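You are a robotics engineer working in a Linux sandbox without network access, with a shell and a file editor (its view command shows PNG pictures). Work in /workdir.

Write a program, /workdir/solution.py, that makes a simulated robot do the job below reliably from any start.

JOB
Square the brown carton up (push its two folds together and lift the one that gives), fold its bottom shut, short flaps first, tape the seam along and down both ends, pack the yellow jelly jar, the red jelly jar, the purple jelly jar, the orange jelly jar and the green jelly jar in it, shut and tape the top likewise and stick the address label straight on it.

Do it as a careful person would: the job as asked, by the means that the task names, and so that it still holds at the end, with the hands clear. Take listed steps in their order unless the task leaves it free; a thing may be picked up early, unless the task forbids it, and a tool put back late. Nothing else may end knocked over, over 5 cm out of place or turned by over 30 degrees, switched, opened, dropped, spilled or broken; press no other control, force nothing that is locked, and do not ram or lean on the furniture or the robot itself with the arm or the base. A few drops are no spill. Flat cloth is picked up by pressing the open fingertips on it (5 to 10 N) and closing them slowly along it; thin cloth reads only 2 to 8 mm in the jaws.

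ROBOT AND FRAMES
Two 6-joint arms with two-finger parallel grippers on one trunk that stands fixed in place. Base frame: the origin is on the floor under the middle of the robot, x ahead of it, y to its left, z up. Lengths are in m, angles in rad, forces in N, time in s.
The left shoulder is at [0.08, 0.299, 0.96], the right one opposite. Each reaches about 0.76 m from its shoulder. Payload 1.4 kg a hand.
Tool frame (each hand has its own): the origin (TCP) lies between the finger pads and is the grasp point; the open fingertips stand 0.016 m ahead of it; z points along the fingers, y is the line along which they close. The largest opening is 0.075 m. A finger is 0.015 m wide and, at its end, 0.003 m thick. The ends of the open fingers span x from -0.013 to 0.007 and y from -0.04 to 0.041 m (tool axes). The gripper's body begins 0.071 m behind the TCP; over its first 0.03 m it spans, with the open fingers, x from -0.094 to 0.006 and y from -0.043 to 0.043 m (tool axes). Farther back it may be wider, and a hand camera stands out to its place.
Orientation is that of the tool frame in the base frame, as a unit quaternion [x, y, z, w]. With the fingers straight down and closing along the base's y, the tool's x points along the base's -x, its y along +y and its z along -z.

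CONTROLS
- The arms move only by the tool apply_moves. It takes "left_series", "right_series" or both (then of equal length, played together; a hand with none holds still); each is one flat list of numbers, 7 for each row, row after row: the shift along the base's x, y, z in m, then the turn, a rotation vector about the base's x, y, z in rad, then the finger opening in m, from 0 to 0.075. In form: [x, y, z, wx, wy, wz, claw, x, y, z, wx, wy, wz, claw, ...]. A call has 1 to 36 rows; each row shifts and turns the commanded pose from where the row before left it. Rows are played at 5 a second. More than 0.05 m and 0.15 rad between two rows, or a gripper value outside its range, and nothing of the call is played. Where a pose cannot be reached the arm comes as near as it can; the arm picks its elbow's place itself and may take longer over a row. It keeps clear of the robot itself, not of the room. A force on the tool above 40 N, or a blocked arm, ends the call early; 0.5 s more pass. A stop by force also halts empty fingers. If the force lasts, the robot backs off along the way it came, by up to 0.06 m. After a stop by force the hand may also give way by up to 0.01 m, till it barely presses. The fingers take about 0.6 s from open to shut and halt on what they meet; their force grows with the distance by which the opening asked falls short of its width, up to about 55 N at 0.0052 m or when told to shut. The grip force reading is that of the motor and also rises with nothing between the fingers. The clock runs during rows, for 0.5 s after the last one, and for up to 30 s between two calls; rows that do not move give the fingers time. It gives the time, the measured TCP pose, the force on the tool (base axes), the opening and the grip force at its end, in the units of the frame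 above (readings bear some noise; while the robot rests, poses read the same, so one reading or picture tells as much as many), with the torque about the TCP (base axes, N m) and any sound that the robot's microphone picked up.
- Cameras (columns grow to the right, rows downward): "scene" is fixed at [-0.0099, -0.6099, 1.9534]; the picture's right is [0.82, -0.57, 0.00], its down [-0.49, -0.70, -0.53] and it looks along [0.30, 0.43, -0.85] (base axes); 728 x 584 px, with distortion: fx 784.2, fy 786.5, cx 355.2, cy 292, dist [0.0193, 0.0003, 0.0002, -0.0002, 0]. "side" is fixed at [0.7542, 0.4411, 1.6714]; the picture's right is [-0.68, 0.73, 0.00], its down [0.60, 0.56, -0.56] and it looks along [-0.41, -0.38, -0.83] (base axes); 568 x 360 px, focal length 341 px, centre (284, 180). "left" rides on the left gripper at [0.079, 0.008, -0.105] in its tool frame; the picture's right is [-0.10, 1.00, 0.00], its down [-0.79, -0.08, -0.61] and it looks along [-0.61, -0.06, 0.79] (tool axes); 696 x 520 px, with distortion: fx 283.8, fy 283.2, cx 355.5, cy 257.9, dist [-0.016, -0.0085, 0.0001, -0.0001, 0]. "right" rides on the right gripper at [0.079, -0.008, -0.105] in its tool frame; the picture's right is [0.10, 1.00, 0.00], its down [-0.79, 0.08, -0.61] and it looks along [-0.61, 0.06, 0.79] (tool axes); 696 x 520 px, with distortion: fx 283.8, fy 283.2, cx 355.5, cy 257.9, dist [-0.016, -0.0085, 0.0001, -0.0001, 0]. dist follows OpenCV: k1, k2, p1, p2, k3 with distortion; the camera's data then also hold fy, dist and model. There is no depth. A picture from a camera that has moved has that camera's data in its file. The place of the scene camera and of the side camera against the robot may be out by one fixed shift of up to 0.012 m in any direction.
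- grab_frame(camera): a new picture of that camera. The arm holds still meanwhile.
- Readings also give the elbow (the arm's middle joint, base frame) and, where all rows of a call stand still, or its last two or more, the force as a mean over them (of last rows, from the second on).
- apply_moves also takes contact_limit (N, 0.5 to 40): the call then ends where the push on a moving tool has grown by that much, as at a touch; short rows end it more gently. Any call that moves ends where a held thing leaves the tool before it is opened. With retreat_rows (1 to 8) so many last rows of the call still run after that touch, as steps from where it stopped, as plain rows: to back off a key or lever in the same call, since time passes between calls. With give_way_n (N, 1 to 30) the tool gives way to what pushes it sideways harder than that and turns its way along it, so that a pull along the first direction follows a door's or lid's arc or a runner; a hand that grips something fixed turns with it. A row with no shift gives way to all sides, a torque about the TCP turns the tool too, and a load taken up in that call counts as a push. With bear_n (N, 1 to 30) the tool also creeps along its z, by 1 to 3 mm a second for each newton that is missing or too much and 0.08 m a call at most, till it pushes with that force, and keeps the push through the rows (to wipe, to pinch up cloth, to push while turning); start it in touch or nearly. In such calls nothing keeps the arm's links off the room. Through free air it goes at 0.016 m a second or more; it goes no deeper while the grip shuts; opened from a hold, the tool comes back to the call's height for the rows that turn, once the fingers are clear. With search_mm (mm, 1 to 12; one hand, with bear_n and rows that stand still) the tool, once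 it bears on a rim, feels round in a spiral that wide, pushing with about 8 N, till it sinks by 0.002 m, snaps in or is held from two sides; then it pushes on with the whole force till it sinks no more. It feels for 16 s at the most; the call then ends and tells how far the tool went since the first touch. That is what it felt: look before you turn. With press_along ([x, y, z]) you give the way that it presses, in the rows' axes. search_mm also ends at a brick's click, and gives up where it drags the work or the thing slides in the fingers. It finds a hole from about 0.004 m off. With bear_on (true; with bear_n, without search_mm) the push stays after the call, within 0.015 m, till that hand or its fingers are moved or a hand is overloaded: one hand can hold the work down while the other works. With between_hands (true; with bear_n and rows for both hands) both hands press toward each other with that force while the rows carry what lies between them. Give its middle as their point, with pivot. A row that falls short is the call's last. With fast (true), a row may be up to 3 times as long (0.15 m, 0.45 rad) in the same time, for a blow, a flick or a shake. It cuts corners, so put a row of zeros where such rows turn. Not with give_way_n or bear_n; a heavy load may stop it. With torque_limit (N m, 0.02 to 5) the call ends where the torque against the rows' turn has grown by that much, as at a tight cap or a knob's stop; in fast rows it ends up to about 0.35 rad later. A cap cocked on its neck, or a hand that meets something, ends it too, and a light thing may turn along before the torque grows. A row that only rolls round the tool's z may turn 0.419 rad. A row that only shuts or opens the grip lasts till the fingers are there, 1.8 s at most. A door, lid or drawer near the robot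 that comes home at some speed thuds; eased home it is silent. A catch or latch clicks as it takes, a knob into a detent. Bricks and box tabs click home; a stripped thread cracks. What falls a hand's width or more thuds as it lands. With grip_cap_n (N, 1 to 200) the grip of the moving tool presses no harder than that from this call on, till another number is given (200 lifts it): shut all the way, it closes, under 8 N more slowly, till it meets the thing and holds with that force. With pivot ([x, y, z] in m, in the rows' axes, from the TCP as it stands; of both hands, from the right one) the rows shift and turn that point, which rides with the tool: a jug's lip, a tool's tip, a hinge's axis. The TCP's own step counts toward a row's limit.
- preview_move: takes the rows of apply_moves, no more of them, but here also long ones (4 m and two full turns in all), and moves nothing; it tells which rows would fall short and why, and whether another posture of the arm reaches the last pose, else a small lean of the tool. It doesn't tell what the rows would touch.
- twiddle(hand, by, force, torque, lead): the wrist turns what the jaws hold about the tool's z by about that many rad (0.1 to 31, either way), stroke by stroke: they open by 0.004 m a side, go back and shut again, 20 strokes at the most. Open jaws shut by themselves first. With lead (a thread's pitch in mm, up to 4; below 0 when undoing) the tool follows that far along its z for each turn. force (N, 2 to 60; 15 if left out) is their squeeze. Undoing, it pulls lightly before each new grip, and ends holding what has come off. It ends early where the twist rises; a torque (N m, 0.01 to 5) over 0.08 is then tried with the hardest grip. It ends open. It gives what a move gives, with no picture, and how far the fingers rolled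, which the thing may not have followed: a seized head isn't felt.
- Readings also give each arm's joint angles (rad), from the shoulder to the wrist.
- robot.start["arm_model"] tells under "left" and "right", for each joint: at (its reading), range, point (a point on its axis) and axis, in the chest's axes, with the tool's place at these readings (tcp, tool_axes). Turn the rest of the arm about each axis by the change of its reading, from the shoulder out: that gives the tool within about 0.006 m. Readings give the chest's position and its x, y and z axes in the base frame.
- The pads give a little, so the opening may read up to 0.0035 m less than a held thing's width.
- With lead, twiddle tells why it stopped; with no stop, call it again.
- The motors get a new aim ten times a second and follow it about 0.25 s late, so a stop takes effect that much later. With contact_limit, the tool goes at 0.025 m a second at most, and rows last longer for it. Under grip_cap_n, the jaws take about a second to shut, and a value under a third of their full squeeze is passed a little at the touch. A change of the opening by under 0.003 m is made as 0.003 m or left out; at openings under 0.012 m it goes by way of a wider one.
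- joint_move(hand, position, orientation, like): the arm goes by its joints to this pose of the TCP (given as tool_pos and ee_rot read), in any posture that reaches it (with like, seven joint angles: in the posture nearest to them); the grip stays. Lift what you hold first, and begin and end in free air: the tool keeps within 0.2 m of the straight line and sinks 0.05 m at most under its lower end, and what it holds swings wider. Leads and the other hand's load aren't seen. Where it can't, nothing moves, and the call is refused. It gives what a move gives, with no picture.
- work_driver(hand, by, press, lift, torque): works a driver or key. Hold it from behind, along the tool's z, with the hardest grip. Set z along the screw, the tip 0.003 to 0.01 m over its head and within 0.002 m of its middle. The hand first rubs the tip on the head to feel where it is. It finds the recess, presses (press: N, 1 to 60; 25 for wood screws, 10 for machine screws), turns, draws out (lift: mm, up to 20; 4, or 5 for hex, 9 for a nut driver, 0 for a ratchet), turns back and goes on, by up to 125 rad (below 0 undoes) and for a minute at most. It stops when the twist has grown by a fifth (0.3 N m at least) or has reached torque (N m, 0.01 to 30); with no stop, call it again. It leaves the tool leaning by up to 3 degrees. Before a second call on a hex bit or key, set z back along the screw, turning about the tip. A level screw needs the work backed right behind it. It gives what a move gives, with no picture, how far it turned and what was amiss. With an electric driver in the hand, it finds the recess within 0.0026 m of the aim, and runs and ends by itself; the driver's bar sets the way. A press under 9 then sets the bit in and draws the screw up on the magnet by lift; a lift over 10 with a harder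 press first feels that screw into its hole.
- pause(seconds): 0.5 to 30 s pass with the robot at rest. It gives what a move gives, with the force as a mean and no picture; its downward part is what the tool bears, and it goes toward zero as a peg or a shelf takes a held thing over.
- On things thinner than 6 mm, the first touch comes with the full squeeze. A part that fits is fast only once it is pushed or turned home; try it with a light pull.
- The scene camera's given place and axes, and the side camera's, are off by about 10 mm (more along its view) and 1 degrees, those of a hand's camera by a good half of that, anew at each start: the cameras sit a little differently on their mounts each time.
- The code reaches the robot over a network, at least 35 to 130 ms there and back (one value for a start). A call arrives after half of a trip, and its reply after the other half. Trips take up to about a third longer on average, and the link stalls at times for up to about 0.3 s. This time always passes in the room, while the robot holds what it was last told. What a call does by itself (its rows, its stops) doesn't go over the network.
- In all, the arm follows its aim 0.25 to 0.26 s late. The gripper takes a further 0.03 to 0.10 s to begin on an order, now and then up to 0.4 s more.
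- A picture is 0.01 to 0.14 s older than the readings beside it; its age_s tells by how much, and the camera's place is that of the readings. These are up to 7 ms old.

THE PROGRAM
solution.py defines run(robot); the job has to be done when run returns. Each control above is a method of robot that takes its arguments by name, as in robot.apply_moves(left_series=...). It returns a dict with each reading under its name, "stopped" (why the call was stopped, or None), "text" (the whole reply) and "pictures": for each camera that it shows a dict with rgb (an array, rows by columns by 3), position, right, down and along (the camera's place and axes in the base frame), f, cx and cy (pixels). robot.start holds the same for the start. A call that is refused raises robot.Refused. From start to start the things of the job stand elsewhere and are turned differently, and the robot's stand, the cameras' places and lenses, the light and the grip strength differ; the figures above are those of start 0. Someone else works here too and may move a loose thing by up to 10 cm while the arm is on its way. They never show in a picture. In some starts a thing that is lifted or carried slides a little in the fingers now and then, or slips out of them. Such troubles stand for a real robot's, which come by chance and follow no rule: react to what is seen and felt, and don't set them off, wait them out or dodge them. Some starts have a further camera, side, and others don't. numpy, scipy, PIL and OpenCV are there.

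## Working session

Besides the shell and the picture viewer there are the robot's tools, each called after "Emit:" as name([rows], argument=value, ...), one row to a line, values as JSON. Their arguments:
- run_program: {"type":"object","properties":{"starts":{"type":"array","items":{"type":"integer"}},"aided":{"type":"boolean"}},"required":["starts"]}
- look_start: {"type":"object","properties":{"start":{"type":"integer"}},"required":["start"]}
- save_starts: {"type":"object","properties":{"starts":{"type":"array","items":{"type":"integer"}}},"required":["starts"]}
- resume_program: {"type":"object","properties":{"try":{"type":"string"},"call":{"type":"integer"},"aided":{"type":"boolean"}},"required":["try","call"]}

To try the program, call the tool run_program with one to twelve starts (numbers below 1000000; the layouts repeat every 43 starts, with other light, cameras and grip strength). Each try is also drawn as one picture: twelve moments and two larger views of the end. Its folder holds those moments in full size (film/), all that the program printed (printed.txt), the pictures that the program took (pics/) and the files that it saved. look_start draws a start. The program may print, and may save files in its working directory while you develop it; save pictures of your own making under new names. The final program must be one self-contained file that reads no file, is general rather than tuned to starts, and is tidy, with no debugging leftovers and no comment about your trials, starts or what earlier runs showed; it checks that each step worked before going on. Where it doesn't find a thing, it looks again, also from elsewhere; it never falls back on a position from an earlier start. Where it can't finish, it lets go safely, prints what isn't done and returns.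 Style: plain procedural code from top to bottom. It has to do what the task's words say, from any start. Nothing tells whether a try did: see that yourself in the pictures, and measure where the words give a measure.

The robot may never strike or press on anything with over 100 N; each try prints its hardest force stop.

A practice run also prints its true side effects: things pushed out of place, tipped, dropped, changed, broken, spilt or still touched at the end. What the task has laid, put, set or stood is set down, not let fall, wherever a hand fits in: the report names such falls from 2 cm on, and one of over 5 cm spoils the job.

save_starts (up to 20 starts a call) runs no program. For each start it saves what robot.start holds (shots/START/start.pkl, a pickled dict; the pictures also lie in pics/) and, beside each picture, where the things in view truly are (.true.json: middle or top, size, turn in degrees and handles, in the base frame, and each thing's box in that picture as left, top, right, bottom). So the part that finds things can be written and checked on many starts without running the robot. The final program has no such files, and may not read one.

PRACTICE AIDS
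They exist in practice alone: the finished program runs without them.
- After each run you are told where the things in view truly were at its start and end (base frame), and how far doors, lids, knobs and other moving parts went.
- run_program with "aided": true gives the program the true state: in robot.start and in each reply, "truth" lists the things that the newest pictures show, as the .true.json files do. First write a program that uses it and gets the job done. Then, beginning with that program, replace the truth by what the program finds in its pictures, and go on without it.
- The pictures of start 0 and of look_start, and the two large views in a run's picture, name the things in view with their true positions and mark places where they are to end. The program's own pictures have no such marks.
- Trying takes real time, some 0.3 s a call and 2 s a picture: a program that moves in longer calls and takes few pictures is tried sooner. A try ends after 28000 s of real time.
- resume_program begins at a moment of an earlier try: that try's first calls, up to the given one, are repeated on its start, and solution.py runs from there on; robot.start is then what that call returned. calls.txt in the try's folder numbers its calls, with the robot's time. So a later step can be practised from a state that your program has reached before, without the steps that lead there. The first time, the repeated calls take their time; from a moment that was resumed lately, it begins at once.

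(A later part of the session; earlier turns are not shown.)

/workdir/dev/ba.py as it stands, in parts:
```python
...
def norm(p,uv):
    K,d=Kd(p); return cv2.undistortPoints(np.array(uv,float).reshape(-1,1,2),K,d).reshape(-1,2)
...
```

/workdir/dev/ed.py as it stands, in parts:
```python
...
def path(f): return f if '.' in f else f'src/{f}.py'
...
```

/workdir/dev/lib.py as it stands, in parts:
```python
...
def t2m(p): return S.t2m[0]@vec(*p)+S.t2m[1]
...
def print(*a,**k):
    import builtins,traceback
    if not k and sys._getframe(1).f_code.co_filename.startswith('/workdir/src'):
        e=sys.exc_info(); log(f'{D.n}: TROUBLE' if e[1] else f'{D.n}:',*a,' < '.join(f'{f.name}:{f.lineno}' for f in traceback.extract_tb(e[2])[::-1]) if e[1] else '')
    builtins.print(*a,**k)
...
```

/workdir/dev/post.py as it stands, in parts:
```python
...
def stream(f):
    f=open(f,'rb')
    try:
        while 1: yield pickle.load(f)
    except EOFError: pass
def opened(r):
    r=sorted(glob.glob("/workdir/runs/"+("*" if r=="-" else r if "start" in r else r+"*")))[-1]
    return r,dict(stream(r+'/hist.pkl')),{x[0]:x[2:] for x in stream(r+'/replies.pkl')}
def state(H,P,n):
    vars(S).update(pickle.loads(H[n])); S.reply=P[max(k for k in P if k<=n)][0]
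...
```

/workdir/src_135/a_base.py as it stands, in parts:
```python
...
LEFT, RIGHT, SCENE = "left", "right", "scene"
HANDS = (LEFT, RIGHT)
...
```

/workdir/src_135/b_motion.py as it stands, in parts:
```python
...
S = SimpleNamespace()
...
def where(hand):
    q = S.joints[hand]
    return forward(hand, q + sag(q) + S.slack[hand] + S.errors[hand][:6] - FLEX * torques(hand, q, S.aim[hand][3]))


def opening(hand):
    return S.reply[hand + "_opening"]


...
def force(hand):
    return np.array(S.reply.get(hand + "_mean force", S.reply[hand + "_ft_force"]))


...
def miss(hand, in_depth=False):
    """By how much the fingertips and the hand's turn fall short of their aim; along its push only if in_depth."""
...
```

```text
truly, at the start (base frame, m): brown carton middle [0.492, 0.057, 0.742], turned -64.0 degrees; jelly jar middle [0.482, 0.541, 0.772], turned -118.0 degrees; brown carton inside top [0.452, 0.037, 0.818], turned -64.0 degrees; jelly jar middle [0.416, 0.315, 0.772], turned 5.0 degrees; jelly jar middle [0.423, 0.429, 0.772], turned -1.0 degrees; jelly jar middle [0.408, -0.508, 0.772], turned 69.0 degrees; jelly jar middle [0.522, -0.468, 0.772], turned -83.0 degrees; address label middle [0.553, 0.332, 0.815], turned -123.0 degrees; brown carton front bottom flap middle [0.412, 0.018, 0.742], turned to 0.0 degrees (shut 90.0, open 0.0); brown carton left bottom flap middle [0.4, 0.051, 0.748], turned to 0.0 degrees (shut 90.0, open 0.0); brown carton back bottom flap middle [0.478, -0.117, 0.751], turned to 0.0 degrees (shut 90.0, open 0.0); brown carton right bottom flap middle [0.497, -0.146, 0.744], turned to -0.0 degrees (shut 90.0, open 0.0); brown carton left wall middle [0.476, 0.089, 0.748], turned to 2.0 degrees (shut 90.0, open 0.0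); brown carton back wall middle [0.558, -0.077, 0.751], turned to 178.0 degrees (shut 90.0, open 0.0); brown carton left top flap middle [0.552, 0.126, 0.748], turned to 0.0 degrees (shut 90.0, open 0.0); brown carton front top flap middle [0.571, 0.097, 0.742], turned to 0.0 degrees (shut 90.0, open 0.0)
truly, at the end (base frame, m): brown carton middle [0.52, -0.105, 0.792], turned -158.0 degrees; jelly jar middle [0.554, 0.005, 0.78], turned -23.0 degrees; brown carton inside top [0.492, -0.034, 0.748], turned -158.0 degrees; jelly jar middle [0.416, -0.05, 0.78], turned -54.0 degrees; jelly jar middle [0.482, -0.018, 0.776], turned 161.0 degrees; jelly jar middle [0.471, -0.087, 0.779], turned -159.0 degrees; jelly jar middle [0.543, -0.06, 0.779], turned -26.0 degrees; address label middle [0.477, -0.012, 0.845], turned -70.0 degrees; brown carton right top flap middle [0.421, -0.061, 0.839], turned to 89.9 degrees (shut 90.0, open 0.0); brown carton right wall middle [0.386, -0.076, 0.792], turned to 88.4 degrees (shut 90.0, open 0.0); brown carton front top flap middle [0.506, -0.07, 0.843], turned to 89.8 degrees (shut 90.0, open 0.0); brown carton back wall middle [0.459, 0.036, 0.792], turned to 91.6 degrees (shut 90.0, open 0.0); brown carton back top flap middle [0.474, 0.001, 0.843], turned to 90.2 degrees (shut 90.0, open 0.0); label feeder middle [0.575, 0.319, 0.777], turned -123.0 degrees; red tape gun middle [0.553, -0.278, 0.769], turned 13.0 degrees; brown carton front bottom flap middle [0.506, -0.07, 0.742], turned to 90.0 degrees (shut 90.0, open 0.0)
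truly, parts that move: brown carton front bottom flap turns from 90 (shut) to 0 (open) degrees: 0 at the start, -8.8 to 90.3 on the way, 90 at the end; brown carton left bottom flap turns from 90 (shut) to 0 (open) degrees: 0 at the start, 0 to 105.4 on the way, 89.7 at the end; brown carton back bottom flap turns from 90 (shut) to 0 (open) degrees: 0 at the start, -12.6 to 90.3 on the way, 90 at the end; brown carton right bottom flap turns from 90 (shut) to 0 (open) degrees: -0 at the start, -1.6 to 99.3 on the way, 89.7 at the end; brown carton left wall turns from 90 (shut) to 0 (open) degrees: 2 at the start, 2 to 111.2 on the way, 88.4 at the end; brown carton back wall turns from 90 (shut) to 0 (open) degrees: 178 at the start, 68.8 to 178 on the way, 91.6 at the end; brown carton left top flap turns from 90 (shut) to 0 (open) degrees: 0 at the start, -0.8 to 104.1 on the way, 89.9 at the end; brown carton front top flap turns from 90 (shut) to 0 (open) degrees: 0 at the start, -14.1 to 90.3 on the way, 89.8 at the end
pack jar: a move was stopped (stopped in row 5 (left hand): the held thing left the tool; the commanded pose is now the measured one)
pack jar: a move was stopped (stopped in row 5 (left hand): the held thing left the tool; the commanded pose is now the measured one)

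start 189: the program ran to its end; ended at 1484 s after 965 calls; force stops 0; side effects: none; picture: runs/135_start189/film.png
truly, at the start (base frame, m): brown carton middle [0.445, 0.085, 0.742], turned -90.0 degrees; jelly jar middle [0.331, 0.439, 0.772], turned 65.0 degrees; brown carton inside top [0.4, 0.085, 0.818], turned -90.0 degrees; jelly jar middle [0.409, 0.342, 0.772], turned -115.0 degrees; jelly jar middle [0.426, 0.441, 0.772], turned -154.0 degrees; jelly jar middle [0.51, -0.43, 0.772], turned -110.0 degrees; jelly jar middle [0.369, -0.496, 0.772], turned 27.0 degrees; address label middle [0.54, 0.305, 0.815], turned -90.0 degrees; brown carton left bottom flap middle [0.36, 0.12, 0.748], turned to 0.0 degrees (shut 90.0, open 0.0); label feeder middle [0.566, 0.305, 0.777], turned -90.0 degrees; brown carton left wall middle [0.445, 0.12, 0.748], turned to 2.0 degrees (shut 90.0, open 0.0); brown carton front bottom flap middle [0.356, 0.085, 0.742], turned to 0.0 degrees (shut 90.0, open 0.0); brown carton left top flap middle [0.53, 0.12, 0.748], turned to 0.0 degrees (shut 90.0, open 0.0); red tape gun middle [0.489, -0.303, 0.769], turned 5.0 degrees; brown carton front top flap middle [0.534, 0.085, 0.742], turned to 0.0 degrees (shut 90.0, open 0.0); parcel twine middle [0.61, -0.49, 0.778], turned -90.0 degrees
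truly, at the end (base frame, m): brown carton middle [0.499, -0.119, 0.792], turned -161.0 degrees; jelly jar middle [0.538, -0.009, 0.78], turned -122.0 degrees; brown carton inside top [0.473, -0.047, 0.748], turned -161.0 degrees; jelly jar middle [0.396, -0.062, 0.78], turned -166.0 degrees; jelly jar middle [0.47, -0.032, 0.776], turned 29.0 degrees; jelly jar middle [0.45, -0.1, 0.779], turned -89.0 degrees; jelly jar middle [0.522, -0.075, 0.779], turned 169.0 degrees; address label middle [0.46, -0.023, 0.845], turned -70.0 degrees; brown carton right top flap middle [0.4, -0.07, 0.839], turned to 89.9 degrees (shut 90.0, open 0.0); brown carton right wall middle [0.365, -0.084, 0.792], turned to 87.4 degrees (shut 90.0, open 0.0); brown carton front top flap middle [0.486, -0.083, 0.843], turned to 90.1 degrees (shut 90.0, open 0.0); red tape gun middle [0.483, -0.305, 0.769], turned 5.0 degrees; brown carton back wall middle [0.442, 0.024, 0.792], turned to 92.6 degrees (shut 90.0, open 0.0); brown carton back top flap middle [0.454, -0.012, 0.843], turned to 90.2 degrees (shut 90.0, open 0.0); label feeder middle [0.566, 0.305, 0.777], turned -90.0 degrees; brown carton front bottom flap middle [0.486, -0.083, 0.742], turned to 90.0 degrees (shut 90.0, open 0.0)
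truly, parts that move: brown carton left bottom flap turns from 90 (shut) to 0 (open) degrees: 0 at the start, 0 to 104.6 on the way, 89.7 at the end; brown carton left wall turns from 90 (shut) to 0 (open) degrees: 2 at the start, 2 to 109.7 on the way, 87.4 at the end; brown carton front bottom flap turns from 90 (shut) to 0 (open) degrees: 0 at the start, -10.7 to 90.3 on the way, 90 at the end; brown carton left top flap turns from 90 (shut) to 0 (open) degrees: 0 at the start, -1.3 to 103.6 on the way, 89.9 at the end; brown carton front top flap turns from 90 (shut) to 0 (open) degrees: 0 at the start, -13.3 to 90.3 on the way, 90.1 at the end; brown carton right bottom flap turns from 90 (shut) to 0 (open) degrees: -0 at the start, -0 to 105.2 on the way, 89.7 at the end; brown carton right wall turns from 90 (shut) to 0 (open) degrees: 2 at the start, 2 to 96.7 on the way, 87.4 at the end; brown carton back bottom flap turns from 90 (shut) to 0 (open) degrees: 0 at the start, -13.2 to 90.3 on the way, 90 at the end
shut and tape: the fingers do not hold both short flaps

start 192: the program ran to its end; ended at 1643 s after 1076 calls; force stops 0; side effects: none; picture: runs/135_start192/film.png
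truly, at the start (base frame, m): brown carton middle [0.495, 0.035, 0.742], turned -90.0 degrees; jelly jar middle [0.502, 0.263, 0.772], turned -16.0 degrees; brown carton inside top [0.45, 0.035, 0.818], turned -90.0 degrees; jelly jar middle [0.38, 0.379, 0.772], turned -5.0 degrees; jelly jar middle [0.479, 0.435, 0.772], turned 133.0 degrees; jelly jar middle [0.396, -0.542, 0.772], turned 12.0 degrees; jelly jar middle [0.486, -0.507, 0.772], turned -95.0 degrees; address label middle [0.59, 0.255, 0.815], turned -90.0 degrees; red tape gun middle [0.539, -0.353, 0.769], turned 5.0 degrees; brown carton right bottom flap middle [0.41, -0.15, 0.744], turned to -0.0 degrees (shut 90.0, open 0.0); brown carton back bottom flap middle [0.406, -0.115, 0.751], turned to 0.0 degrees (shut 90.0, open 0.0); gift tag box middle [0.62, 0.485, 0.755], turned -82.0 degrees; brown carton right wall middle [0.495, -0.15, 0.744], turned to 2.0 degrees (shut 90.0, open 0.0); parcel twine middle [0.66, -0.54, 0.778], turned -90.0 degrees; brown carton back wall middle [0.495, -0.115, 0.751], turned to 178.0 degrees (shut 90.0, open 0.0)
truly, at the end (base frame, m): brown carton middle [0.532, -0.149, 0.792], turned -158.0 degrees; brown carton inside top [0.503, -0.078, 0.748], turned -158.0 degrees; jelly jar middle [0.428, -0.091, 0.78], turned 4.0 degrees; jelly jar middle [0.496, -0.063, 0.776], turned -42.0 degrees; jelly jar middle [0.48, -0.134, 0.78], turned 151.0 degrees; jelly jar middle [0.546, -0.108, 0.779], turned -21.0 degrees; address label middle [0.492, -0.052, 0.846], turned -69.0 degrees; brown carton right top flap middle [0.432, -0.105, 0.839], turned to 89.9 degrees (shut 90.0, open 0.0); brown carton right wall middle [0.397, -0.121, 0.792], turned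 to 88.0 degrees (shut 90.0, open 0.0); brown carton front top flap middle [0.518, -0.114, 0.843], turned to 90.1 degrees (shut 90.0, open 0.0); brown carton back top flap middle [0.484, -0.044, 0.843], turned to 90.2 degrees (shut 90.0, open 0.0); red tape gun middle [0.537, -0.355, 0.769], turned 4.0 degrees; brown carton front bottom flap middle [0.518, -0.114, 0.742], turned to 90.0 degrees (shut 90.0, open 0.0); brown carton back wall middle [0.47, -0.008, 0.792], turned to 92.0 degrees (shut 90.0, open 0.0); label feeder middle [0.616, 0.255, 0.777], turned -90.0 degrees; brown carton left top flap middle [0.569, -0.052, 0.839], turned to 89.9 degrees (shut 90.0, open 0.0)
truly, parts that move: brown carton right bottom flap turns from 90 (shut) to 0 (open) degrees: -0 at the start, -0.6 to 101.4 on the way, 89.7 at the end; brown carton back bottom flap turns from 90 (shut) to 0 (open) degrees: 0 at the start, -12.3 to 90.3 on the way, 90 at the end; brown carton right wall turns from 90 (shut) to 0 (open) degrees: 2 at the start, 2 to 92.6 on the way, 88 at the end; brown carton back wall turns from 90 (shut) to 0 (open) degrees: 178 at the start, 73.3 to 178 on the way, 92 at the end; brown carton left bottom flap turns from 90 (shut) to 0 (open) degrees: 0 at the start, 0 to 99.3 on the way, 89.7 at the end; brown carton right top flap turns from 90 (shut) to 0 (open) degrees: -0 at the start, -0 to 109.7 on the way, 89.9 at the end; brown carton front bottom flap turns from 90 (shut) to 0 (open) degrees: 0 at the start, -9.7 to 90.3 on the way, 90 at the end; brown carton left wall turns from 90 (shut) to 0 (open) degrees: 2 at the start, 2 to 106.7 on the way, 88 at the end
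shut and tape: the fingers do not hold both short flaps
shut and tape: the far flap is jammed

start 193: the program ran to its end; ended at 1218 s after 854 calls; force stops 0; side effects: none; picture: runs/135_start193/film.png
truly, at the start (base frame, m): brown carton middle [0.495, -0.065, 0.742], turned -90.0 degrees; jelly jar middle [0.672, -0.096, 0.772], turned -157.0 degrees; brown carton inside top [0.45, -0.065, 0.818], turned -90.0 degrees; jelly jar middle [0.462, 0.168, 0.772], turned 123.0 degrees; jelly jar middle [0.485, 0.089, 0.772], turned 15.0 degrees; jelly jar middle [0.542, -0.636, 0.772], turned 100.0 degrees; jelly jar middle [0.387, -0.619, 0.772], turned -133.0 degrees; address label middle [0.59, 0.155, 0.815], turned -90.0 degrees; brown carton right bottom flap middle [0.41, -0.25, 0.744], turned to -0.0 degrees (shut 90.0, open 0.0); gift tag box middle [0.62, 0.385, 0.755], turned -82.0 degrees; red tape gun middle [0.539, -0.453, 0.769], turned 5.0 degrees; brown carton back bottom flap middle [0.406, -0.215, 0.751], turned to 0.0 degrees (shut 90.0, open 0.0); brown carton right wall middle [0.495, -0.25, 0.744], turned to 2.0 degrees (shut 90.0, open 0.0)
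truly, at the end (base frame, m): brown carton middle [0.491, -0.009, 0.792], turned -116.0 degrees; jelly jar middle [0.444, -0.03, 0.78], turned -105.0 degrees; brown carton inside top [0.422, 0.024, 0.748], turned -116.0 degrees; jelly jar middle [0.438, 0.096, 0.78], turned 82.0 degrees; jelly jar middle [0.35, 0.275, 0.765], turned -17.0 degrees; jelly jar middle [0.542, -0.636, 0.772], turned 100.0 degrees; jelly jar middle [0.387, -0.619, 0.772], turned -133.0 degrees; address label middle [0.59, 0.155, 0.815], turned -90.0 degrees; brown carton right top flap middle [0.373, -0.079, 0.878], turned to 1.2 degrees (shut 90.0, open 0.0); brown carton back top flap middle [0.351, 0.052, 0.882], turned to 0.9 degrees (shut 90.0, open 0.0); brown carton left top flap middle [0.469, 0.123, 0.878], turned to -1.1 degrees (shut 90.0, open 0.0); brown carton right wall middle [0.372, -0.079, 0.793], turned to 87.6 degrees (shut 90.0, open 0.0); brown carton back wall middle [0.35, 0.052, 0.793], turned to 92.4 degrees (shut 90.0, open 0.0); brown carton left wall middle [0.469, 0.123, 0.793], turned to 87.6 degrees (shut 90.0, open 0.0); brown carton front top flap middle [0.491, -0.009, 0.881], turned to 0.7 degrees (shut 90.0, open 0.0); brown carton left bottom flap middle [0.454, 0.088, 0.746], turned to 89.9 degrees (shut 90.0, open 0.0)
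truly, parts that move: brown carton right bottom flap turns from 90 (shut) to 0 (open) degrees: -0 at the start, -0.1 to 115.6 on the way, 89.9 at the end; brown carton back bottom flap turns from 90 (shut) to 0 (open) degrees: 0 at the start, -14.5 to 90.3 on the way, 89.7 at the end; brown carton right wall turns from 90 (shut) to 0 (open) degrees: 2 at the start, 2 to 105.3 on the way, 87.6 at the end; brown carton back wall turns from 90 (shut) to 0 (open) degrees: 178 at the start, 74.7 to 178 on the way, 92.4 at the end; brown carton right top flap turns from 90 (shut) to 0 (open) degrees: -0 at the start, -0 to 3.9 on the way, 1.2 at the end; brown carton back top flap turns from 90 (shut) to 0 (open) degrees: 0 at the start, -0.4 to 1.1 on the way, 0.9 at the end; brown carton front bottom flap turns from 90 (shut) to 0 (open) degrees: 0 at the start, -10.3 to 90.3 on the way, 90.2 at the end; brown carton left bottom flap turns from 90 (shut) to 0 (open) degrees: 0 at the start, 0 to 100.2 on the way, 89.9 at the end
pack jar: the left hand has no hold of the jar
pack jar: the purple jar is not to be seen
pack jar: the purple jar is not to be seen
pack jar: the purple jar is not to be seen
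pack jar: the purple jar is not to be seen
pack jar: the purple jar is not to be seen
pack jar: the purple jar is not to be seen

start 194: the program ran to its end; ended at 1509 s after 1021 calls; force stops 0; side effects: none; picture: runs/135_start194/film.png
truly, at the start (base frame, m): brown carton middle [0.485, 0.113, 0.742], turned -85.0 degrees; jelly jar middle [0.428, 0.39, 0.772], turned -73.0 degrees; brown carton inside top [0.441, 0.109, 0.818], turned -85.0 degrees; jelly jar middle [0.382, 0.307, 0.772], turned -140.0 degrees; jelly jar middle [0.537, 0.424, 0.772], turned -63.0 degrees; jelly jar middle [0.445, -0.355, 0.772], turned -151.0 degrees; jelly jar middle [0.419, -0.45, 0.772], turned -61.0 degrees; address label middle [0.648, 0.364, 0.815], turned -88.0 degrees; red tape gun middle [0.516, -0.215, 0.769], turned 10.0 degrees; brown carton right bottom flap middle [0.418, -0.079, 0.744], turned to -0.0 degrees (shut 90.0, open 0.0); parcel twine middle [0.66, -0.44, 0.778], turned -90.0 degrees; brown carton back bottom flap middle [0.41, -0.044, 0.751], turned to 0.0 degrees (shut 90.0, open 0.0); brown carton right wall middle [0.502, -0.071, 0.744], turned to 2.0 degrees (shut 90.0, open 0.0)
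truly, at the end (base frame, m): brown carton middle [0.529, -0.08, 0.792], turned -155.0 degrees; jelly jar middle [0.555, 0.037, 0.78], turned 119.0 degrees; brown carton inside top [0.496, -0.01, 0.748], turned -155.0 degrees; jelly jar middle [0.423, -0.026, 0.78], turned -41.0 degrees; jelly jar middle [0.488, 0.007, 0.776], turned 38.0 degrees; jelly jar middle [0.536, -0.042, 0.778], turned 78.0 degrees; address label middle [0.483, 0.018, 0.846], turned -64.0 degrees; brown carton right top flap middle [0.427, -0.042, 0.839], turned to 89.9 degrees (shut 90.0, open 0.0); brown carton right wall middle [0.393, -0.058, 0.792], turned to 88.5 degrees (shut 90.0, open 0.0); brown carton front top flap middle [0.512, -0.045, 0.843], turned to 90.1 degrees (shut 90.0, open 0.0); red tape gun middle [0.528, -0.221, 0.769], turned 10.0 degrees; brown carton back wall middle [0.46, 0.058, 0.792], turned to 91.5 degrees (shut 90.0, open 0.0); brown carton back top flap middle [0.476, 0.023, 0.843], turned to 90.2 degrees (shut 90.0, open 0.0); brown carton front bottom flap middle [0.512, -0.045, 0.742], turned to 90.0 degrees (shut 90.0, open 0.0); brown carton left top flap middle [0.562, 0.019, 0.839], turned to 89.9 degrees (shut 90.0, open 0.0); brown carton back bottom flap middle [0.476, 0.023, 0.742], turned to 90.0 degrees (shut 90.0, open 0.0)
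truly, parts that move: brown carton right bottom flap turns from 90 (shut) to 0 (open) degrees: -0 at the start, -1.6 to 112.7 on the way, 89.7 at the end; brown carton back bottom flap turns from 90 (shut) to 0 (open) degrees: 0 at the start, -13.9 to 90.3 on the way, 90 at the end; brown carton right wall turns from 90 (shut) to 0 (open) degrees: 2 at the start, 2 to 98.4 on the way, 88.5 at the end; brown carton left bottom flap turns from 90 (shut) to 0 (open) degrees: 0 at the start, 0 to 94.5 on the way, 89.7 at the end; brown carton left wall turns from 90 (shut) to 0 (open) degrees: 2 at the start, 2 to 107.5 on the way, 88.5 at the end; brown carton front bottom flap turns from 90 (shut) to 0 (open) degrees: 0 at the start, -10 to 90.3 on the way, 90 at the end; brown carton left top flap turns from 90 (shut) to 0 (open) degrees: 0 at the start, -1.3 to 99.9 on the way, 89.9 at the end; brown carton back wall turns from 90 (shut) to 0 (open) degrees: 178 at the start, 72.5 to 178 on the way, 91.5 at the end
pack jar: the right hand has no hold of the jar
pack jar: the green jar does not go in

start 196: the program ran to its end; ended at 1332 s after 862 calls; force stops 0; side effects: none; picture: runs/135_start196/film.png
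truly, at the start (base frame, m): brown carton middle [0.478, 0.08, 0.742], turned -118.0 degrees; jelly jar middle [0.444, 0.265, 0.772], turned -68.0 degrees; brown carton inside top [0.438, 0.101, 0.818], turned -118.0 degrees; jelly jar middle [0.585, 0.426, 0.772], turned 159.0 degrees; jelly jar middle [0.396, 0.362, 0.772], turned 70.0 degrees; jelly jar middle [0.368, -0.404, 0.772], turned 116.0 degrees; jelly jar middle [0.483, -0.426, 0.772], turned 84.0 degrees; address label middle [0.594, 0.294, 0.815], turned -86.0 degrees; red tape gun middle [0.502, -0.278, 0.769], turned 6.0 degrees; parcel twine middle [0.61, -0.49, 0.778], turned -90.0 degrees; gift tag box middle [0.57, 0.535, 0.755], turned -82.0 degrees; brown carton right top flap middle [0.467, -0.123, 0.744], turned to -0.0 degrees (shut 90.0, open 0.0); brown carton right wall middle [0.392, -0.084, 0.744], turned to 2.0 degrees (shut 90.0, open 0.0); brown carton right bottom flap middle [0.317, -0.044, 0.744], turned to -0.0 degrees (shut 90.0, open 0.0); brown carton back top flap middle [0.487, -0.094, 0.751], turned to 0.0 degrees (shut 90.0, open 0.0); brown carton back wall middle [0.408, -0.053, 0.751], turned to 178.0 degrees (shut 90.0, open 0.0)
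truly, at the end (base frame, m): brown carton middle [0.512, -0.116, 0.792], turned -164.0 degrees; jelly jar middle [0.554, -0.006, 0.78], turned -10.0 degrees; brown carton inside top [0.491, -0.042, 0.748], turned -164.0 degrees; jelly jar middle [0.414, -0.05, 0.78], turned 56.0 degrees; jelly jar middle [0.494, -0.025, 0.776], turned -100.0 degrees; jelly jar middle [0.466, -0.097, 0.779], turned -128.0 degrees; jelly jar middle [0.538, -0.071, 0.779], turned 166.0 degrees; address label middle [0.478, -0.016, 0.845], turned -74.0 degrees; brown carton right top flap middle [0.417, -0.062, 0.839], turned to 89.9 degrees (shut 90.0, open 0.0); brown carton right wall middle [0.381, -0.074, 0.792], turned to 88.0 degrees (shut 90.0, open 0.0); red tape gun middle [0.5, -0.279, 0.769], turned 6.0 degrees; brown carton front top flap middle [0.502, -0.079, 0.843], turned to 89.9 degrees (shut 90.0, open 0.0); brown carton back top flap middle [0.475, -0.006, 0.843], turned to 90.2 degrees (shut 90.0, open 0.0); brown carton back wall middle [0.465, 0.03, 0.792], turned to 92.0 degrees (shut 90.0, open 0.0); brown carton front bottom flap middle [0.502, -0.079, 0.742], turned to 90.0 degrees (shut 90.0, open 0.0); label feeder middle [0.62, 0.296, 0.777], turned -86.0 degrees
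truly, parts that move: brown carton right top flap turns from 90 (shut) to 0 (open) degrees: -0 at the start, -0 to 109.7 on the way, 89.9 at the end; brown carton right wall turns from 90 (shut) to 0 (open) degrees: 2 at the start, 2 to 92.5 on the way, 88 at the end; brown carton right bottom flap turns from 90 (shut) to 0 (open) degrees: -0 at the start, -0.7 to 104.4 on the way, 89.7 at the end; brown carton back top flap turns from 90 (shut) to 0 (open) degrees: 0 at the start, -7.2 to 90.3 on the way, 90.2 at the end; brown carton back wall turns from 90 (shut) to 0 (open) degrees: 178 at the start, 70.3 to 178 on the way, 92 at the end; brown carton left bottom flap turns from 90 (shut) to 0 (open) degrees: 0 at the start, 0 to 102.1 on the way, 89.7 at the end; brown carton front bottom flap turns from 90 (shut) to 0 (open) degrees: 0 at the start, -9.5 to 90.3 on the way, 90 at the end; brown carton left wall turns from 90 (shut) to 0 (open) degrees: 2 at the start, 2 to 109.7 on the way, 88 at the end
```

```bash
cd /workdir && rm -rf runs/135_*/pics && grep -h "TROUBLE\|FAIL" runs/135_*/log.txt | cut -c1-230 | head -30; sed -n '/STEP 6/,$p' runs/135_start193/log.txt | cut -c1-200 | head -12; grep "park" runs/135_start193/log.txt; python3 dev/strips.py 135 | cut -c1-150 | grep " R " 
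```

```text
554: TROUBLE pack jar: a move was stopped (stopped in row 6 (right hand): the held thing left the tool; the commanded pose is now the measured one) play:461 < play:2668 < move_both:465 < move:473 < travel:670 < carry_jar:2228 < pa
571: TROUBLE pack jar: the green jar cannot be gripped grip_on:2211 < approach:1831 < take_jar:2214 < pack_jar:2313 < persist:2496
291: TROUBLE shut and tape: a move was stopped (stopped in row 6 (right hand): the held thing left the tool; the commanded pose is now the measured one) play:461 < play:2668 < move_both:465 < move:473 < take_gun:1912 < tape_right_
598: TROUBLE pack jar: the left hand has no hold of the jar check_jar:2204 < take_jar:2220 < pack_jar:2313 < persist:2496
519: TROUBLE pack jar: a move was stopped (stopped in row 4 (right hand): the held thing left the tool; the commanded pose is now the measured one) play:461 < play:2668 < move_both:465 < move:473 < take_jar:2223 < pack_jar:2313 < 
50: TROUBLE square carton: the left hand has no hold of the jar check_jar:2204 < take_jar:2220 < park_jar:2281 < clear_the_way:2298 < square_carton:2507 < persist:2496
393: TROUBLE pack jar: a move was stopped (stopped in row 5 (left hand): the held thing left the tool; the commanded pose is now the measured one) play:461 < play:2668 < move_both:465 < move:473 < take_jar:2223 < pack_jar:2313 < p
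465: TROUBLE pack jar: a move was stopped (stopped in row 5 (left hand): the held thing left the tool; the commanded pose is now the measured one) play:461 < play:2668 < move_both:465 < move:473 < take_jar:2223 < pack_jar:2313 < p
172: TROUBLE shut and tape: the fingers do not hold both short flaps straddle_short_flaps:1701 < fold_short_flaps:2524 < fold_shut:2533 < shut_and_tape:2548 < persist:2496
188: TROUBLE shut and tape: the fingers do not hold both short flaps straddle_short_flaps:1701 < fold_short_flaps:2524 < fold_shut:2533 < shut_and_tape:2548 < persist:2496
281: TROUBLE shut and tape: the far flap is jammed turn_far_flap:1722 < bend_long_flaps:1735 < fold_shut:2537 < shut_and_tape:2548 < persist:2496
543: TROUBLE pack jar: the left hand has no hold of the jar check_jar:2204 < take_jar:2220 < pack_jar:2313 < persist:2496
598: TROUBLE pack jar: the purple jar is not to be seen seek:1803 < see_thing:1819 < approach:1832 < take_jar:2214 < pack_jar:2313 < persist:2496
648: TROUBLE pack jar: the purple jar is not to be seen seek:1803 < pack_jar:2308 < persist:2496
698: TROUBLE pack jar: the purple jar is not to be seen seek:1803 < pack_jar:2308 < persist:2496
748: TROUBLE pack jar: the purple jar is not to be seen seek:1803 < pack_jar:2308 < persist:2496
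798: TROUBLE pack jar: the purple jar is not to be seen seek:1803 < pack_jar:2308 < persist:2496
848: TROUBLE pack jar: the purple jar is not to be seen seek:1803 < pack_jar:2308 < persist:2496
FAIL Trouble('a step failed again and again') persist:2500 < job:2733 < run:2758 < run:2740
575: TROUBLE pack jar: the right hand has no hold of the jar check_jar:2204 < take_jar:2220 < pack_jar:2313 < persist:2496
656: TROUBLE pack jar: the green jar does not go in pack_jar:2322 < persist:2496
526: STEP 6 packing the purple jar 802 980
530: purple 0.84 0.68
530: thing purple [1 0 2]
534: purple 0.82 0.68
534: thing purple [1 0 2]
543: TROUBLE pack jar: the left hand has no hold of the jar check_jar:2204 < take_jar:2220 < pack_jar:2313 < persist:2496
554: see 0.66 (0.417,0.014) t-0 y-117 s91 [ 1 -1 3 -1] | err[0 1 4] y0.7 s-1 t90 lb90 rw88
558: purple 0.39 0.32
598: purple 0.21 0.28
598: TROUBLE pack jar: the purple jar is not to be seen seek:1803 < see_thing:1819 < approach:1832 < take_jar:2214 < pack_jar:2313 < persist:2496
608: see 0.65 (0.416,0.014) t-0 y-116 s92 [ 1 0 3 -1] | err[0 1 4] y0.8 s-1 t90 lb90 rw88
648: purple 0.19 0.23
40: park red left 0 [0.47 0.31 0.73] 1
56: park purple left 0 [0.37 0.31 0.73] 1
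75: park yellow right 36 [ 0.395 -0.383 0.73 ] 0.7528339275113282
135_start136 2 R  255 start ( 128  -7 -45) rip            wallend ( 128 -12  -3)      down (  91  -6  23)      (  94  -6  17) rip       rip skip 23
135_start136 9 R  789 start ( 131 -10 -41) rip            wallend ( 132 -12  -1) rip  down (  91  -9  23)      (  96 -11  15) rip       rip skip 18
135_start140 2 R  304 start ( 127   4 -46) rip            wallend ( 128   6  -3) rip  down (  90   9  21)      (  90   6  15) rip        skip 26
135_start140 9 R  722 start ( 126   0 -41) rip            wallend ( 127   0   1) rip  down (  88  -1  20)      (  91  -2  14) rip        skip 22
135_start141 2 R  285 start ( 127  -1 -47) rip            wallend ( 128  -3  -7)      down (  87  -3  22)      (  91  -4  15) rip       rip skip 30
135_start141 9 R  734 start ( 129   2 -45) rip            wallend ( 130   2  -1)      down (  90   5  23)      (  93   1  14) rip        skip 22
135_start173 2 R  370 start ( 128   3 -37) rip            wallend ( 132   4   2) rip  down (  97   8  21)      ( 102   4  16) rip       rip skip 9
135_start173 9 R  861 start ( 126   3 -37) rip            wallend ( 129   2   7) rip  down (  86   0  23)      (  90   0  17) rip       rip skip 16
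135_start186 2 R  269 start ( 129  -5 -36) rip            wallend ( 131  -8   3) rip  down (  97  -8  24)      ( 102 -11  17) rip       rip skip 8
135_start186 9 R  718 start ( 126  -3 -45) rip            wallend ( 129  -4  -2)      down (  89  -3  20)      (  92  -5  17) rip       rip skip 24
135_start187 2 R  279 start ( 126   2 -43) rip            wallend ( 130  -1  -1) rip  down (  93   4  23)      (  98   2  16) rip       rip skip 16
135_start187 9 R  781 start ( 130   1 -43) rip            wallend ( 132   0  -1) rip  down (  92   1  23)      (  92  -2  15) rip       rip skip 23
135_start188 2 R  259 start ( 128   3 -43) rip            wallend ( 128   3   2) rip  down (  91   6  24)      (  97   3  17) rip       rip skip 15
135_start188 9 R  721 start ( 129   2 -42) rip            wallend ( 129   0   3) rip  down (  93   2  23)      (  96   1  15) rip       rip skip 14
135_start189 2 R  339 start ( 128   0 -41) rip            wallend ( 131  -2   1) rip  down (  97   4  23)      (  98  -2  15) rip       rip skip 14
135_start189 9 R  770 start ( 127   8 -37) rip            wallend ( 136   7  -0) rip  down (  94  12  23)      (  99  14  17)            skip 15
135_start189 9 R  803 start ( 131   8 -36) rip            wallend ( 136   9   5) rip  down ( 101   9  19)      (  94  10  17) rip       rip skip 15
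135_start192 2 R  454 start ( 129  -6 -41) rip            wallend ( 132  -7  -0) rip  down (  96  -4  22)      ( 100  -5  16) rip       rip skip 13
135_start192 9 R  904 start ( 135  -8 -45) rip            wallend ( 135 -13  -5)      down ( 101  -8  24)      ( 106 -11  18) rip       rip skip 12
135_start193 2 R  337 start ( 128   2 -45) rip            wallend ( 129   3  -2) rip  down (  88   2  21)      (  91   1  17) rip        skip 25
135_start194 2 R  353 start ( 130   8 -44) rip            wallend ( 132   6  -4)      down (  94  10  24)      (  96   7  18) rip       rip skip 22
135_start194 9 R  867 start ( 127   6 -43) rip            wallend ( 130   3  -4)      down (  92   8  22)      (  95   6  17) rip       rip skip 22
135_start196 2 R  272 start ( 129   1 -36) rip            wallend ( 134   1   3) rip  down (  98   0  22)      (  99  -1  16) rip       rip skip 11
135_start196 9 R  709 start ( 129  -1 -38) rip            wallend ( 133  -2   3) rip  down (  95  -1  23)      ( 100  -1  16) rip       rip skip 10
```

```bash
cd /workdir && cat > dev/grips.py <<'EOF'
"grips.py RUN from to: hand vs nearest true jar, in the hand's heading frame"
import sys; sys.path.insert(0,'/workdir/dev')
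from post import *
r,H,P=opened(sys.argv[1]); h=sys.argv[4] if len(sys.argv)>4 else LEFT
for n in range(int(sys.argv[2]),int(sys.argv[3])+1):
    if n not in P or n not in H: continue
    state(H,P,n); p,R=where(h); J=[t for t in S.reply.get('truth',[]) if t['name']=='jelly jar']
    j=min(J,key=lambda t:np.linalg.norm(t2m(t['centre'])-p)); c=t2m(j['centre'])
    print(n,P[n][1],'tcp',p.round(3),'miss',(miss(h)[:3]*1e3).round().astype(int),'jar',c.round(3),'in tool',((c-p)@R*1e3).round().astype(int),'tilt',j.get('tilt'),'o%.1f g%.0f'%(opening(h)*1e3,S.reply[h+'_gripper_force']),'F',force(h).round().astype(int),S.reply.get('heard',''))
EOF
python3 dev/grips.py 135_start193 526 546; echo; python3 dev/grips.py 135_start173 588 600; echo;  python3 dev/grips.py 135_start187 42 52; echo; python3 dev/grips.py 135_start194 565 577 right
```

```text
526 travel tcp [0.281 0.276 1.003] miss [-1  4 -2] jar [0.368 0.31  0.762] in tool [ 55  83 238] tilt 0 o74.8 g0 F [2 1 3] 
527 travel tcp [0.382 0.306 0.869] miss [ 2  4 -5] jar [0.368 0.31  0.762] in tool [ -9   4 107] tilt 0 o70.0 g0 F [-7 -1 -1] 
531 travel tcp [0.382 0.306 0.868] miss [ 0  5 -3] jar [0.368 0.31  0.762] in tool [ -8   4 106] tilt 0 o70.0 g0 F [-1  0  0] 
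535 take_jar tcp [0.374 0.306 0.83 ] miss [ 0  5 -4] jar [0.377 0.251 0.762] in tool [-16 -55  66] tilt 0 o70.0 g0 F [1 0 1] 
536 settle tcp [0.373 0.31  0.825] miss [1 1 1] jar [0.377 0.251 0.762] in tool [-15 -59  61] tilt 0 o70.0 g0 F [ 4 -1  0] 
537 take_jar tcp [0.373 0.309 0.815] miss [ -5   2 -18] jar [0.377 0.251 0.761] in tool [-13 -57  53] tilt 0 o69.6 g0 F [ 6  3 14] 
538 settle tcp [0.372 0.309 0.814] miss [ -5   2 -18] jar [0.377 0.251 0.761] in tool [-12 -57  53] tilt 0 o69.8 g0 F [ 5  0 18] 
539 settle tcp [0.372 0.309 0.814] miss [ -5   2 -17] jar [0.377 0.251 0.761] in tool [-12 -57  52] tilt 0 o69.6 g0 F [ 3  2 20] 
540 settle tcp [0.372 0.309 0.814] miss [ -5   2 -17] jar [0.377 0.251 0.761] in tool [-12 -57  52] tilt 0 o69.6 g0 F [ 3  2 18] 
541 settle tcp [0.373 0.31  0.814] miss [ -5   1 -18] jar [0.377 0.251 0.761] in tool [-12 -58  53] tilt 0 o69.6 g0 F [ 1  4 17] 
542 settle tcp [0.372 0.31  0.814] miss [ -4   1 -17] jar [0.376 0.251 0.761] in tool [-12 -58  53] tilt 0 o69.6 g0 F [ 2  2 19] 
543 close tcp [0.358 0.314 0.779] miss [10 -4 17] jar [0.352 0.276 0.754] in tool [  1 -39  25] tilt 90 o0.0 g45 F [1 2 5] 
544 ease tcp [0.364 0.311 0.794] miss [4 0 2] jar [0.351 0.276 0.754] in tool [  5 -35  42] tilt 90 o0.0 g45 F [-1  0  0] 
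545 back_off tcp [0.366 0.311 0.795] miss [2 0 1] jar [0.352 0.269 0.754] in tool [  6 -42  43] tilt 90 o15.0 g0 F [-1  1 -1] 
546 back_off tcp [0.373 0.311 0.854] miss [ 4 -1  2] jar [0.35  0.269 0.754] in tool [  2 -43 102] tilt 90 o15.0 g0 F [3 1 0] 

591 take_jar tcp [0.424 0.312 0.833] miss [ 0 -1 -2] jar [0.494 0.292 0.768] in tool [-75 -20  57] tilt 0 o69.6 g0 F [1 0 1] 
592 take_jar tcp [0.421 0.312 0.804] miss [ 0  0 -3] jar [0.494 0.292 0.768] in tool [-76 -21  29] tilt 0 o69.6 g0 F [ 0 -1  1] 
593 settle tcp [0.419 0.313 0.8  ] miss [ 3 -2  1] jar [0.494 0.292 0.768] in tool [-78 -23  23] tilt 0 o69.6 g0 F [-2  0  0] 
594 settle tcp [0.421 0.312 0.8  ] miss [ 0 -1  2] jar [0.494 0.292 0.768] in tool [-75 -22  23] tilt 0 o69.6 g0 F [-1  0  0] 
595 settle tcp [0.423 0.311 0.801] miss [-2 -1  1] jar [0.494 0.292 0.768] in tool [-73 -21  25] tilt 0 o69.6 g0 F [2 0 0] 
596 settle tcp [0.42  0.311 0.799] miss [ 1 -1  2] jar [0.494 0.292 0.768] in tool [-76 -21  22] tilt 0 o69.6 g0 F [-3  0 -1] 
597 settle tcp [0.42  0.311 0.799] miss [1 0 2] jar [0.494 0.292 0.768] in tool [-77 -21  23] tilt 0 o69.6 g0 F [ 0  1 -1] 
598 close tcp [0.42  0.311 0.8  ] miss [1 0 2] jar [0.494 0.292 0.768] in tool [-76 -21  23] tilt 0 o0.0 g39 F [0 0 0] 
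599 ease tcp [0.419 0.311 0.798] miss [2 0 3] jar [0.494 0.292 0.768] in tool [-77 -21  22] tilt 0 o0.0 g38 F [-4  0  0] 
600 back_off tcp [0.419 0.311 0.798] miss [2 0 3] jar [0.494 0.292 0.768] in tool [-77 -21  22] tilt 0 o15.0 g0 F [0 0 0] 

45 take_jar tcp [0.399 0.299 0.832] miss [ 0  2 -3] jar [0.456 0.287 0.766] in tool [-58 -12  66] tilt 0 o70.1 g0 F [-1  0  0] 
46 settle tcp [0.398 0.3   0.827] miss [1 1 1] jar [0.462 0.285 0.766] in tool [-64 -15  62] tilt 0 o70.1 g0 F [ 1 -1  1] 
47 take_jar tcp [0.398 0.3   0.8  ] miss [ 0  1 -1] jar [0.462 0.285 0.766] in tool [-63 -15  34] tilt 0 o70.1 g0 F [1 1 1] 
48 settle tcp [0.397 0.301 0.797] miss [1 0 1] jar [0.462 0.285 0.766] in tool [-65 -16  31] tilt 0 o70.1 g0 F [-1  0  0] 
49 settle tcp [0.398 0.301 0.798] miss [ 1 -1  1] jar [0.462 0.285 0.766] in tool [-64 -17  32] tilt 0 o70.1 g0 F [-1  0  0] 
50 close tcp [0.399 0.302 0.798] miss [ 0 -1  0] jar [0.462 0.285 0.766] in tool [-63 -17  32] tilt 0 o0.0 g44 F [-1  0  0] 
51 ease tcp [0.399 0.302 0.798] miss [ 0 -1  0] jar [0.462 0.285 0.766] in tool [-63 -17  32] tilt 0 o0.0 g44 F [1 0 0] 
52 back_off tcp [0.399 0.301 0.798] miss [ 0 -1  0] jar [0.462 0.285 0.766] in tool [-63 -17  32] tilt 0 o15.0 g0 F [1 0 0] 

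565 travel tcp [ 0.427 -0.371  0.878] miss [-1 -3 -2] jar [ 0.413 -0.377  0.773] in tool [ -8  -8 106] tilt 0 o69.4 g0 F [-7  1  0] 
569 take_jar tcp [ 0.423 -0.37   0.839] miss [-2 -3 -4] jar [ 0.453 -0.423  0.774] in tool [-53 -46  55] tilt 0 o69.4 g0 F [1 0 1] 
570 settle tcp [ 0.42  -0.373  0.835] miss [ 1 -1 -1] jar [ 0.466 -0.436  0.774] in tool [-69 -54  47] tilt 0 o69.4 g0 F [2 0 0] 
571 take_jar tcp [ 0.415 -0.372  0.808] miss [-1 -1 -2] jar [ 0.466 -0.436  0.774] in tool [-68 -54  20] tilt 0 o69.4 g0 F [0 0 0] 
572 settle tcp [ 0.413 -0.372  0.804] miss [1 0 1] jar [ 0.466 -0.436  0.774] in tool [-69 -52  16] tilt 0 o69.4 g0 F [0 0 2] 
573 settle tcp [ 0.413 -0.372  0.804] miss [1 0 2] jar [ 0.466 -0.436  0.774] in tool [-69 -52  15] tilt 0 o69.4 g0 F [-2  1  1] 
574 settle tcp [ 0.415 -0.373  0.806] miss [0 1 0] jar [ 0.466 -0.436  0.774] in tool [-68 -52  18] tilt 0 o69.4 g0 F [-2  0  0] 
575 close tcp [ 0.415 -0.373  0.805] miss [-1  1  0] jar [ 0.466 -0.436  0.774] in tool [-68 -52  17] tilt 0 o0.0 g26 F [0 0 0] 
576 ease tcp [ 0.415 -0.373  0.805] miss [-1  1  0] jar [ 0.466 -0.436  0.774] in tool [-68 -52  17] tilt 0 o0.0 g26 F [0 0 0] 
577 back_off tcp [ 0.415 -0.373  0.805] miss [-1  1  0] jar [ 0.466 -0.436  0.774] in tool [-68 -52  17] tilt 0 o0.0 g26 F [0 0 0] 
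```

```bash
cd /workdir && cat > dev/moved.py <<'EOF'
"loose things that moved while no hand held them"
import sys; sys.path.insert(0,'/workdir/dev')
from post import *
for r in sorted(sum((glob.glob(f'/workdir/runs/{a}*') for a in sys.argv[1:]),[])):
    try: P=[x for x in stream(r+'/replies.pkl')]
    except Exception: continue
    last=None; shown=-99
    for n,_,rep,*who in P:
        T=[t for t in rep.get('truth',[]) if t['name'] in('jelly jar','red tape gun','label feeder','parcel twine','gift tag box') and 'centre' in t]
        tcp=[np.array(rep[h+'_tool_pos']) for h in HANDS]; g=[rep[h+'_gripper_force']>10 and rep[h+'_opening']>0.012 for h in HANDS]
        if last:
            for t in last[0]:
                same=[u for u in T if u['name']==t['name']]
                if len(same)!=len([u for u in last[0] if u['name']==t['name']]) or any(g) or any(last[2]): continue
                d=min(np.linalg.norm(np.array(u['centre'])-t['centre']) for u in same)
                if 0.012<d<0.12 and n>shown+2:
                    shown=n; print(r.split('/')[-1],n,who[0],t['name'],'by %.0f'%(d*1e3),'hand before %.0f after %.0f'%tuple(1e3*min(np.linalg.norm(p-t['centre']) for p in X) for X in (last[1],tcp)))
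        last=T,tcp,g
EOF
python3 dev/moved.py 126 127 129 130 133 134 135 | grep -v "rest \|pack_jar\|see_carton" | cut -c1-120 | head -70; grep -n "def find_thing" -A42 src/f_find.py
```

```text
129_start56 858 push_carton jelly jar by 25 hand before 242 after 184
129_start56 869 push_carton jelly jar by 34 hand before 209 after 193
129_start56 877 push_carton jelly jar by 18 hand before 136 after 74
129_start61 491 take_jar jelly jar by 58 hand before 102 after 63
129_start61 840 push_carton jelly jar by 117 hand before 119 after 90
129_start65 459 take_jar jelly jar by 59 hand before 106 after 67
129_start65 1157 push_carton jelly jar by 115 hand before 129 after 92
129_start68 809 push_carton jelly jar by 36 hand before 206 after 193
129_start69 817 push_carton jelly jar by 120 hand before 125 after 93
129_start69 825 push_carton jelly jar by 21 hand before 133 after 75
129_start70 45 take_jar jelly jar by 58 hand before 105 after 64
129_start70 586 take_jar jelly jar by 14 hand before 66 after 45
129_start70 867 push_carton jelly jar by 33 hand before 213 after 198
129_start70 875 push_carton jelly jar by 22 hand before 143 after 81
129_start71 424 travel jelly jar by 52 hand before 95 after 95
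129_start71 979 push_carton jelly jar by 65 hand before 143 after 68
129_start71 990 push_carton jelly jar by 42 hand before 224 after 148
129_start73 45 travel jelly jar by 87 hand before 103 after 133
129_start73 839 push_carton jelly jar by 118 hand before 139 after 96
129_start74 1097 push_carton jelly jar by 117 hand before 138 after 98
129_start76 923 push_carton jelly jar by 41 hand before 207 after 193
129_start76 931 push_carton jelly jar by 24 hand before 140 after 77
130_start53 781 push_carton jelly jar by 32 hand before 212 after 190
130_start53 789 push_carton jelly jar by 19 hand before 139 after 80
130_start56 416 travel jelly jar by 69 hand before 99 after 123
130_start56 791 draw_into_pl jelly jar by 19 hand before 156 after 166
130_start56 1108 draw_into_pl jelly jar by 15 hand before 146 after 153
130_start61 774 push_carton jelly jar by 117 hand before 120 after 92
130_start74 792 push_carton jelly jar by 117 hand before 140 after 93
130_start75 785 push_carton jelly jar by 116 hand before 135 after 96
130_start76 825 push_carton jelly jar by 30 hand before 229 after 171
130_start76 836 push_carton jelly jar by 116 hand before 133 after 95
130_start76 844 push_carton jelly jar by 19 hand before 136 after 79
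130_start79 815 push_carton jelly jar by 118 hand before 135 after 92
130_start80 793 push_carton jelly jar by 37 hand before 208 after 195
130_start80 801 push_carton jelly jar by 21 hand before 128 after 68
130_start82 481 travel jelly jar by 22 hand before 374 after 99
130_start82 485 travel jelly jar by 66 hand before 98 after 98
130_start82 842 push_carton jelly jar by 115 hand before 123 after 92
130_start82 850 push_carton jelly jar by 21 hand before 130 after 71
130_start84 810 push_carton jelly jar by 32 hand before 210 after 195
130_start85 843 push_carton jelly jar by 116 hand before 136 after 92
130_start85 851 push_carton jelly jar by 22 hand before 138 after 76
133_start105 849 push_carton jelly jar by 70 hand before 111 after 36
133_start105 860 push_carton jelly jar by 35 hand before 201 after 196
133_start109 1019 push_carton jelly jar by 36 hand before 200 after 186
133_start109 1027 push_carton jelly jar by 22 hand before 134 after 69
133_start115 636 draw_into_pl jelly jar by 16 hand before 182 after 194
133_start115 676 fold jelly jar by 21 hand before 143 after 144
133_start115 682 ease jelly jar by 17 hand before 93 after 92
133_start115 696 draw_into_pl jelly jar by 42 hand before 180 after 211
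133_start115 736 fold jelly jar by 22 hand before 143 after 145
133_start115 742 ease jelly jar by 12 hand before 91 after 90
133_start115 755 draw_into_pl jelly jar by 52 hand before 180 after 219
133_start115 936 fold jelly jar by 18 hand before 143 after 144
133_start115 942 ease jelly jar by 14 hand before 90 after 90
133_start115 955 draw_into_pl jelly jar by 46 hand before 179 after 212
133_start115 994 fold jelly jar by 20 hand before 145 after 146
133_start115 1000 ease jelly jar by 17 hand before 91 after 91
133_start120 843 push_carton jelly jar by 117 hand before 127 after 91
133_start121 886 push_carton jelly jar by 41 hand before 218 after 143
133_start124 908 push_carton jelly jar by 118 hand before 124 after 95
133_start124 916 push_carton jelly jar by 19 hand before 133 after 74
133_start126 817 push_carton jelly jar by 119 hand before 129 after 98
133_start86 775 push_carton jelly jar by 115 hand before 136 after 93
133_start87 61 take_jar jelly jar by 56 hand before 101 after 65
133_start87 844 push_carton jelly jar by 38 hand before 203 after 184
133_start87 852 push_carton jelly jar by 22 hand before 133 after 72
133_start88 801 push_carton jelly jar by 118 hand before 127 after 89
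133_start89 783 push_carton jelly jar by 26 hand before 238 after 179
102:def find_thing(views, name, last=None):
103-    """The thing where it stands on the table, or None; glare may hide its colour, so its last place is tried by its edges too."""
104-    sort, near = KINDS[name], last and last.p
105-    points = window(near, S.table + sort.layer)
106-    layers = [colour_layer(views, points, what) if what in COLOURS else edge_layer(views, points) for what in sort.patterns]
107-    vacant = gaps(np.dstack([points[..., :2], points[..., 2] * 0 + S.table + 0.03, points[..., 2] * 0]), thing_boxes(name)) > 0.004
108-    pattern = [np.vstack(rows) for rows in sort.patterns.values()]
109-    peaks = best_matches([layer * vacant * (points[..., 0] < BACK + 0.05) for layer in layers], points, pattern, sort.yaws, 30)
110-
111-    def fit(p, yaw, rough):
112-        x, score = fit_edges(views, lambda v: thing_outline(name, v[:3], rot_z(rad(v[3]))), [*p[:2], S.table + sort.height, yaw], sort.spread)
113-        return score + 0.5 * (rough - 0.4) + (name in JARS and lid_bonus(views, name, x[:3])), x[:3], x[3], rough
114-
115-    fits = [fit(peak[:2], *peak[2:]) for peak in peaks[:5]] + ([fit(last.p, yaw_of(last.R), 0.35)] if last else [])
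116-    if not last and max(f[0] for f in fits) < 0.7:
117-        fits += [fit(peak[:2], *peak[2:]) for peak in peaks[5:]]
118-    _, p, yaw, rough = best = max(fits, key=lambda f: f[0])
119-    score, p, yaw, _ = max([best] + [fit(p + rot_z(rad(yaw)) @ by, yaw + a, rough) for by, a in sort.nudges], key=lambda f: f[0])
120-    note(name, round(score, 2), round(rough, 2))
121-    return thing(name, p, rot_z(rad(yaw))) if score - 0.5 * max(rough - 0.4, 0) > 0.45 else None
122-
123-
124-def carton_outline(box):
125-    return *box_edges(box.boxes), box.boxes
126-
127-
128-def numbers(box):
129-    return vec(*box.middle[:2], box.table, box.yaw, box.skew, *box.flaps)
130-
131-
132-def remade(box, x):
133-    return carton(*x[:5], x[5:], box.stance, box.under)
134-
135-
136-def fit_carton(views, box, spread):
137-    x, score = fit_edges(views, lambda v: carton_outline(remade(box, v)), numbers(box), spread)
138-    return remade(box, x), score
139-
140-
141-def find_flat_carton(views, table, table_spread):
142-    edges, _, boxes = carton_outline(carton(0, 0, 0, 0, 2, [0] * 4, LYING, 0))
143-    lines = edges[~hidden(edges, EZ, boxes)]
144-    pattern = [np.vstack([weighted(lines, 1), weighted(np.vstack([lines + 0.009 * c for c in CORNERS[::2]]), -1)]),
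```

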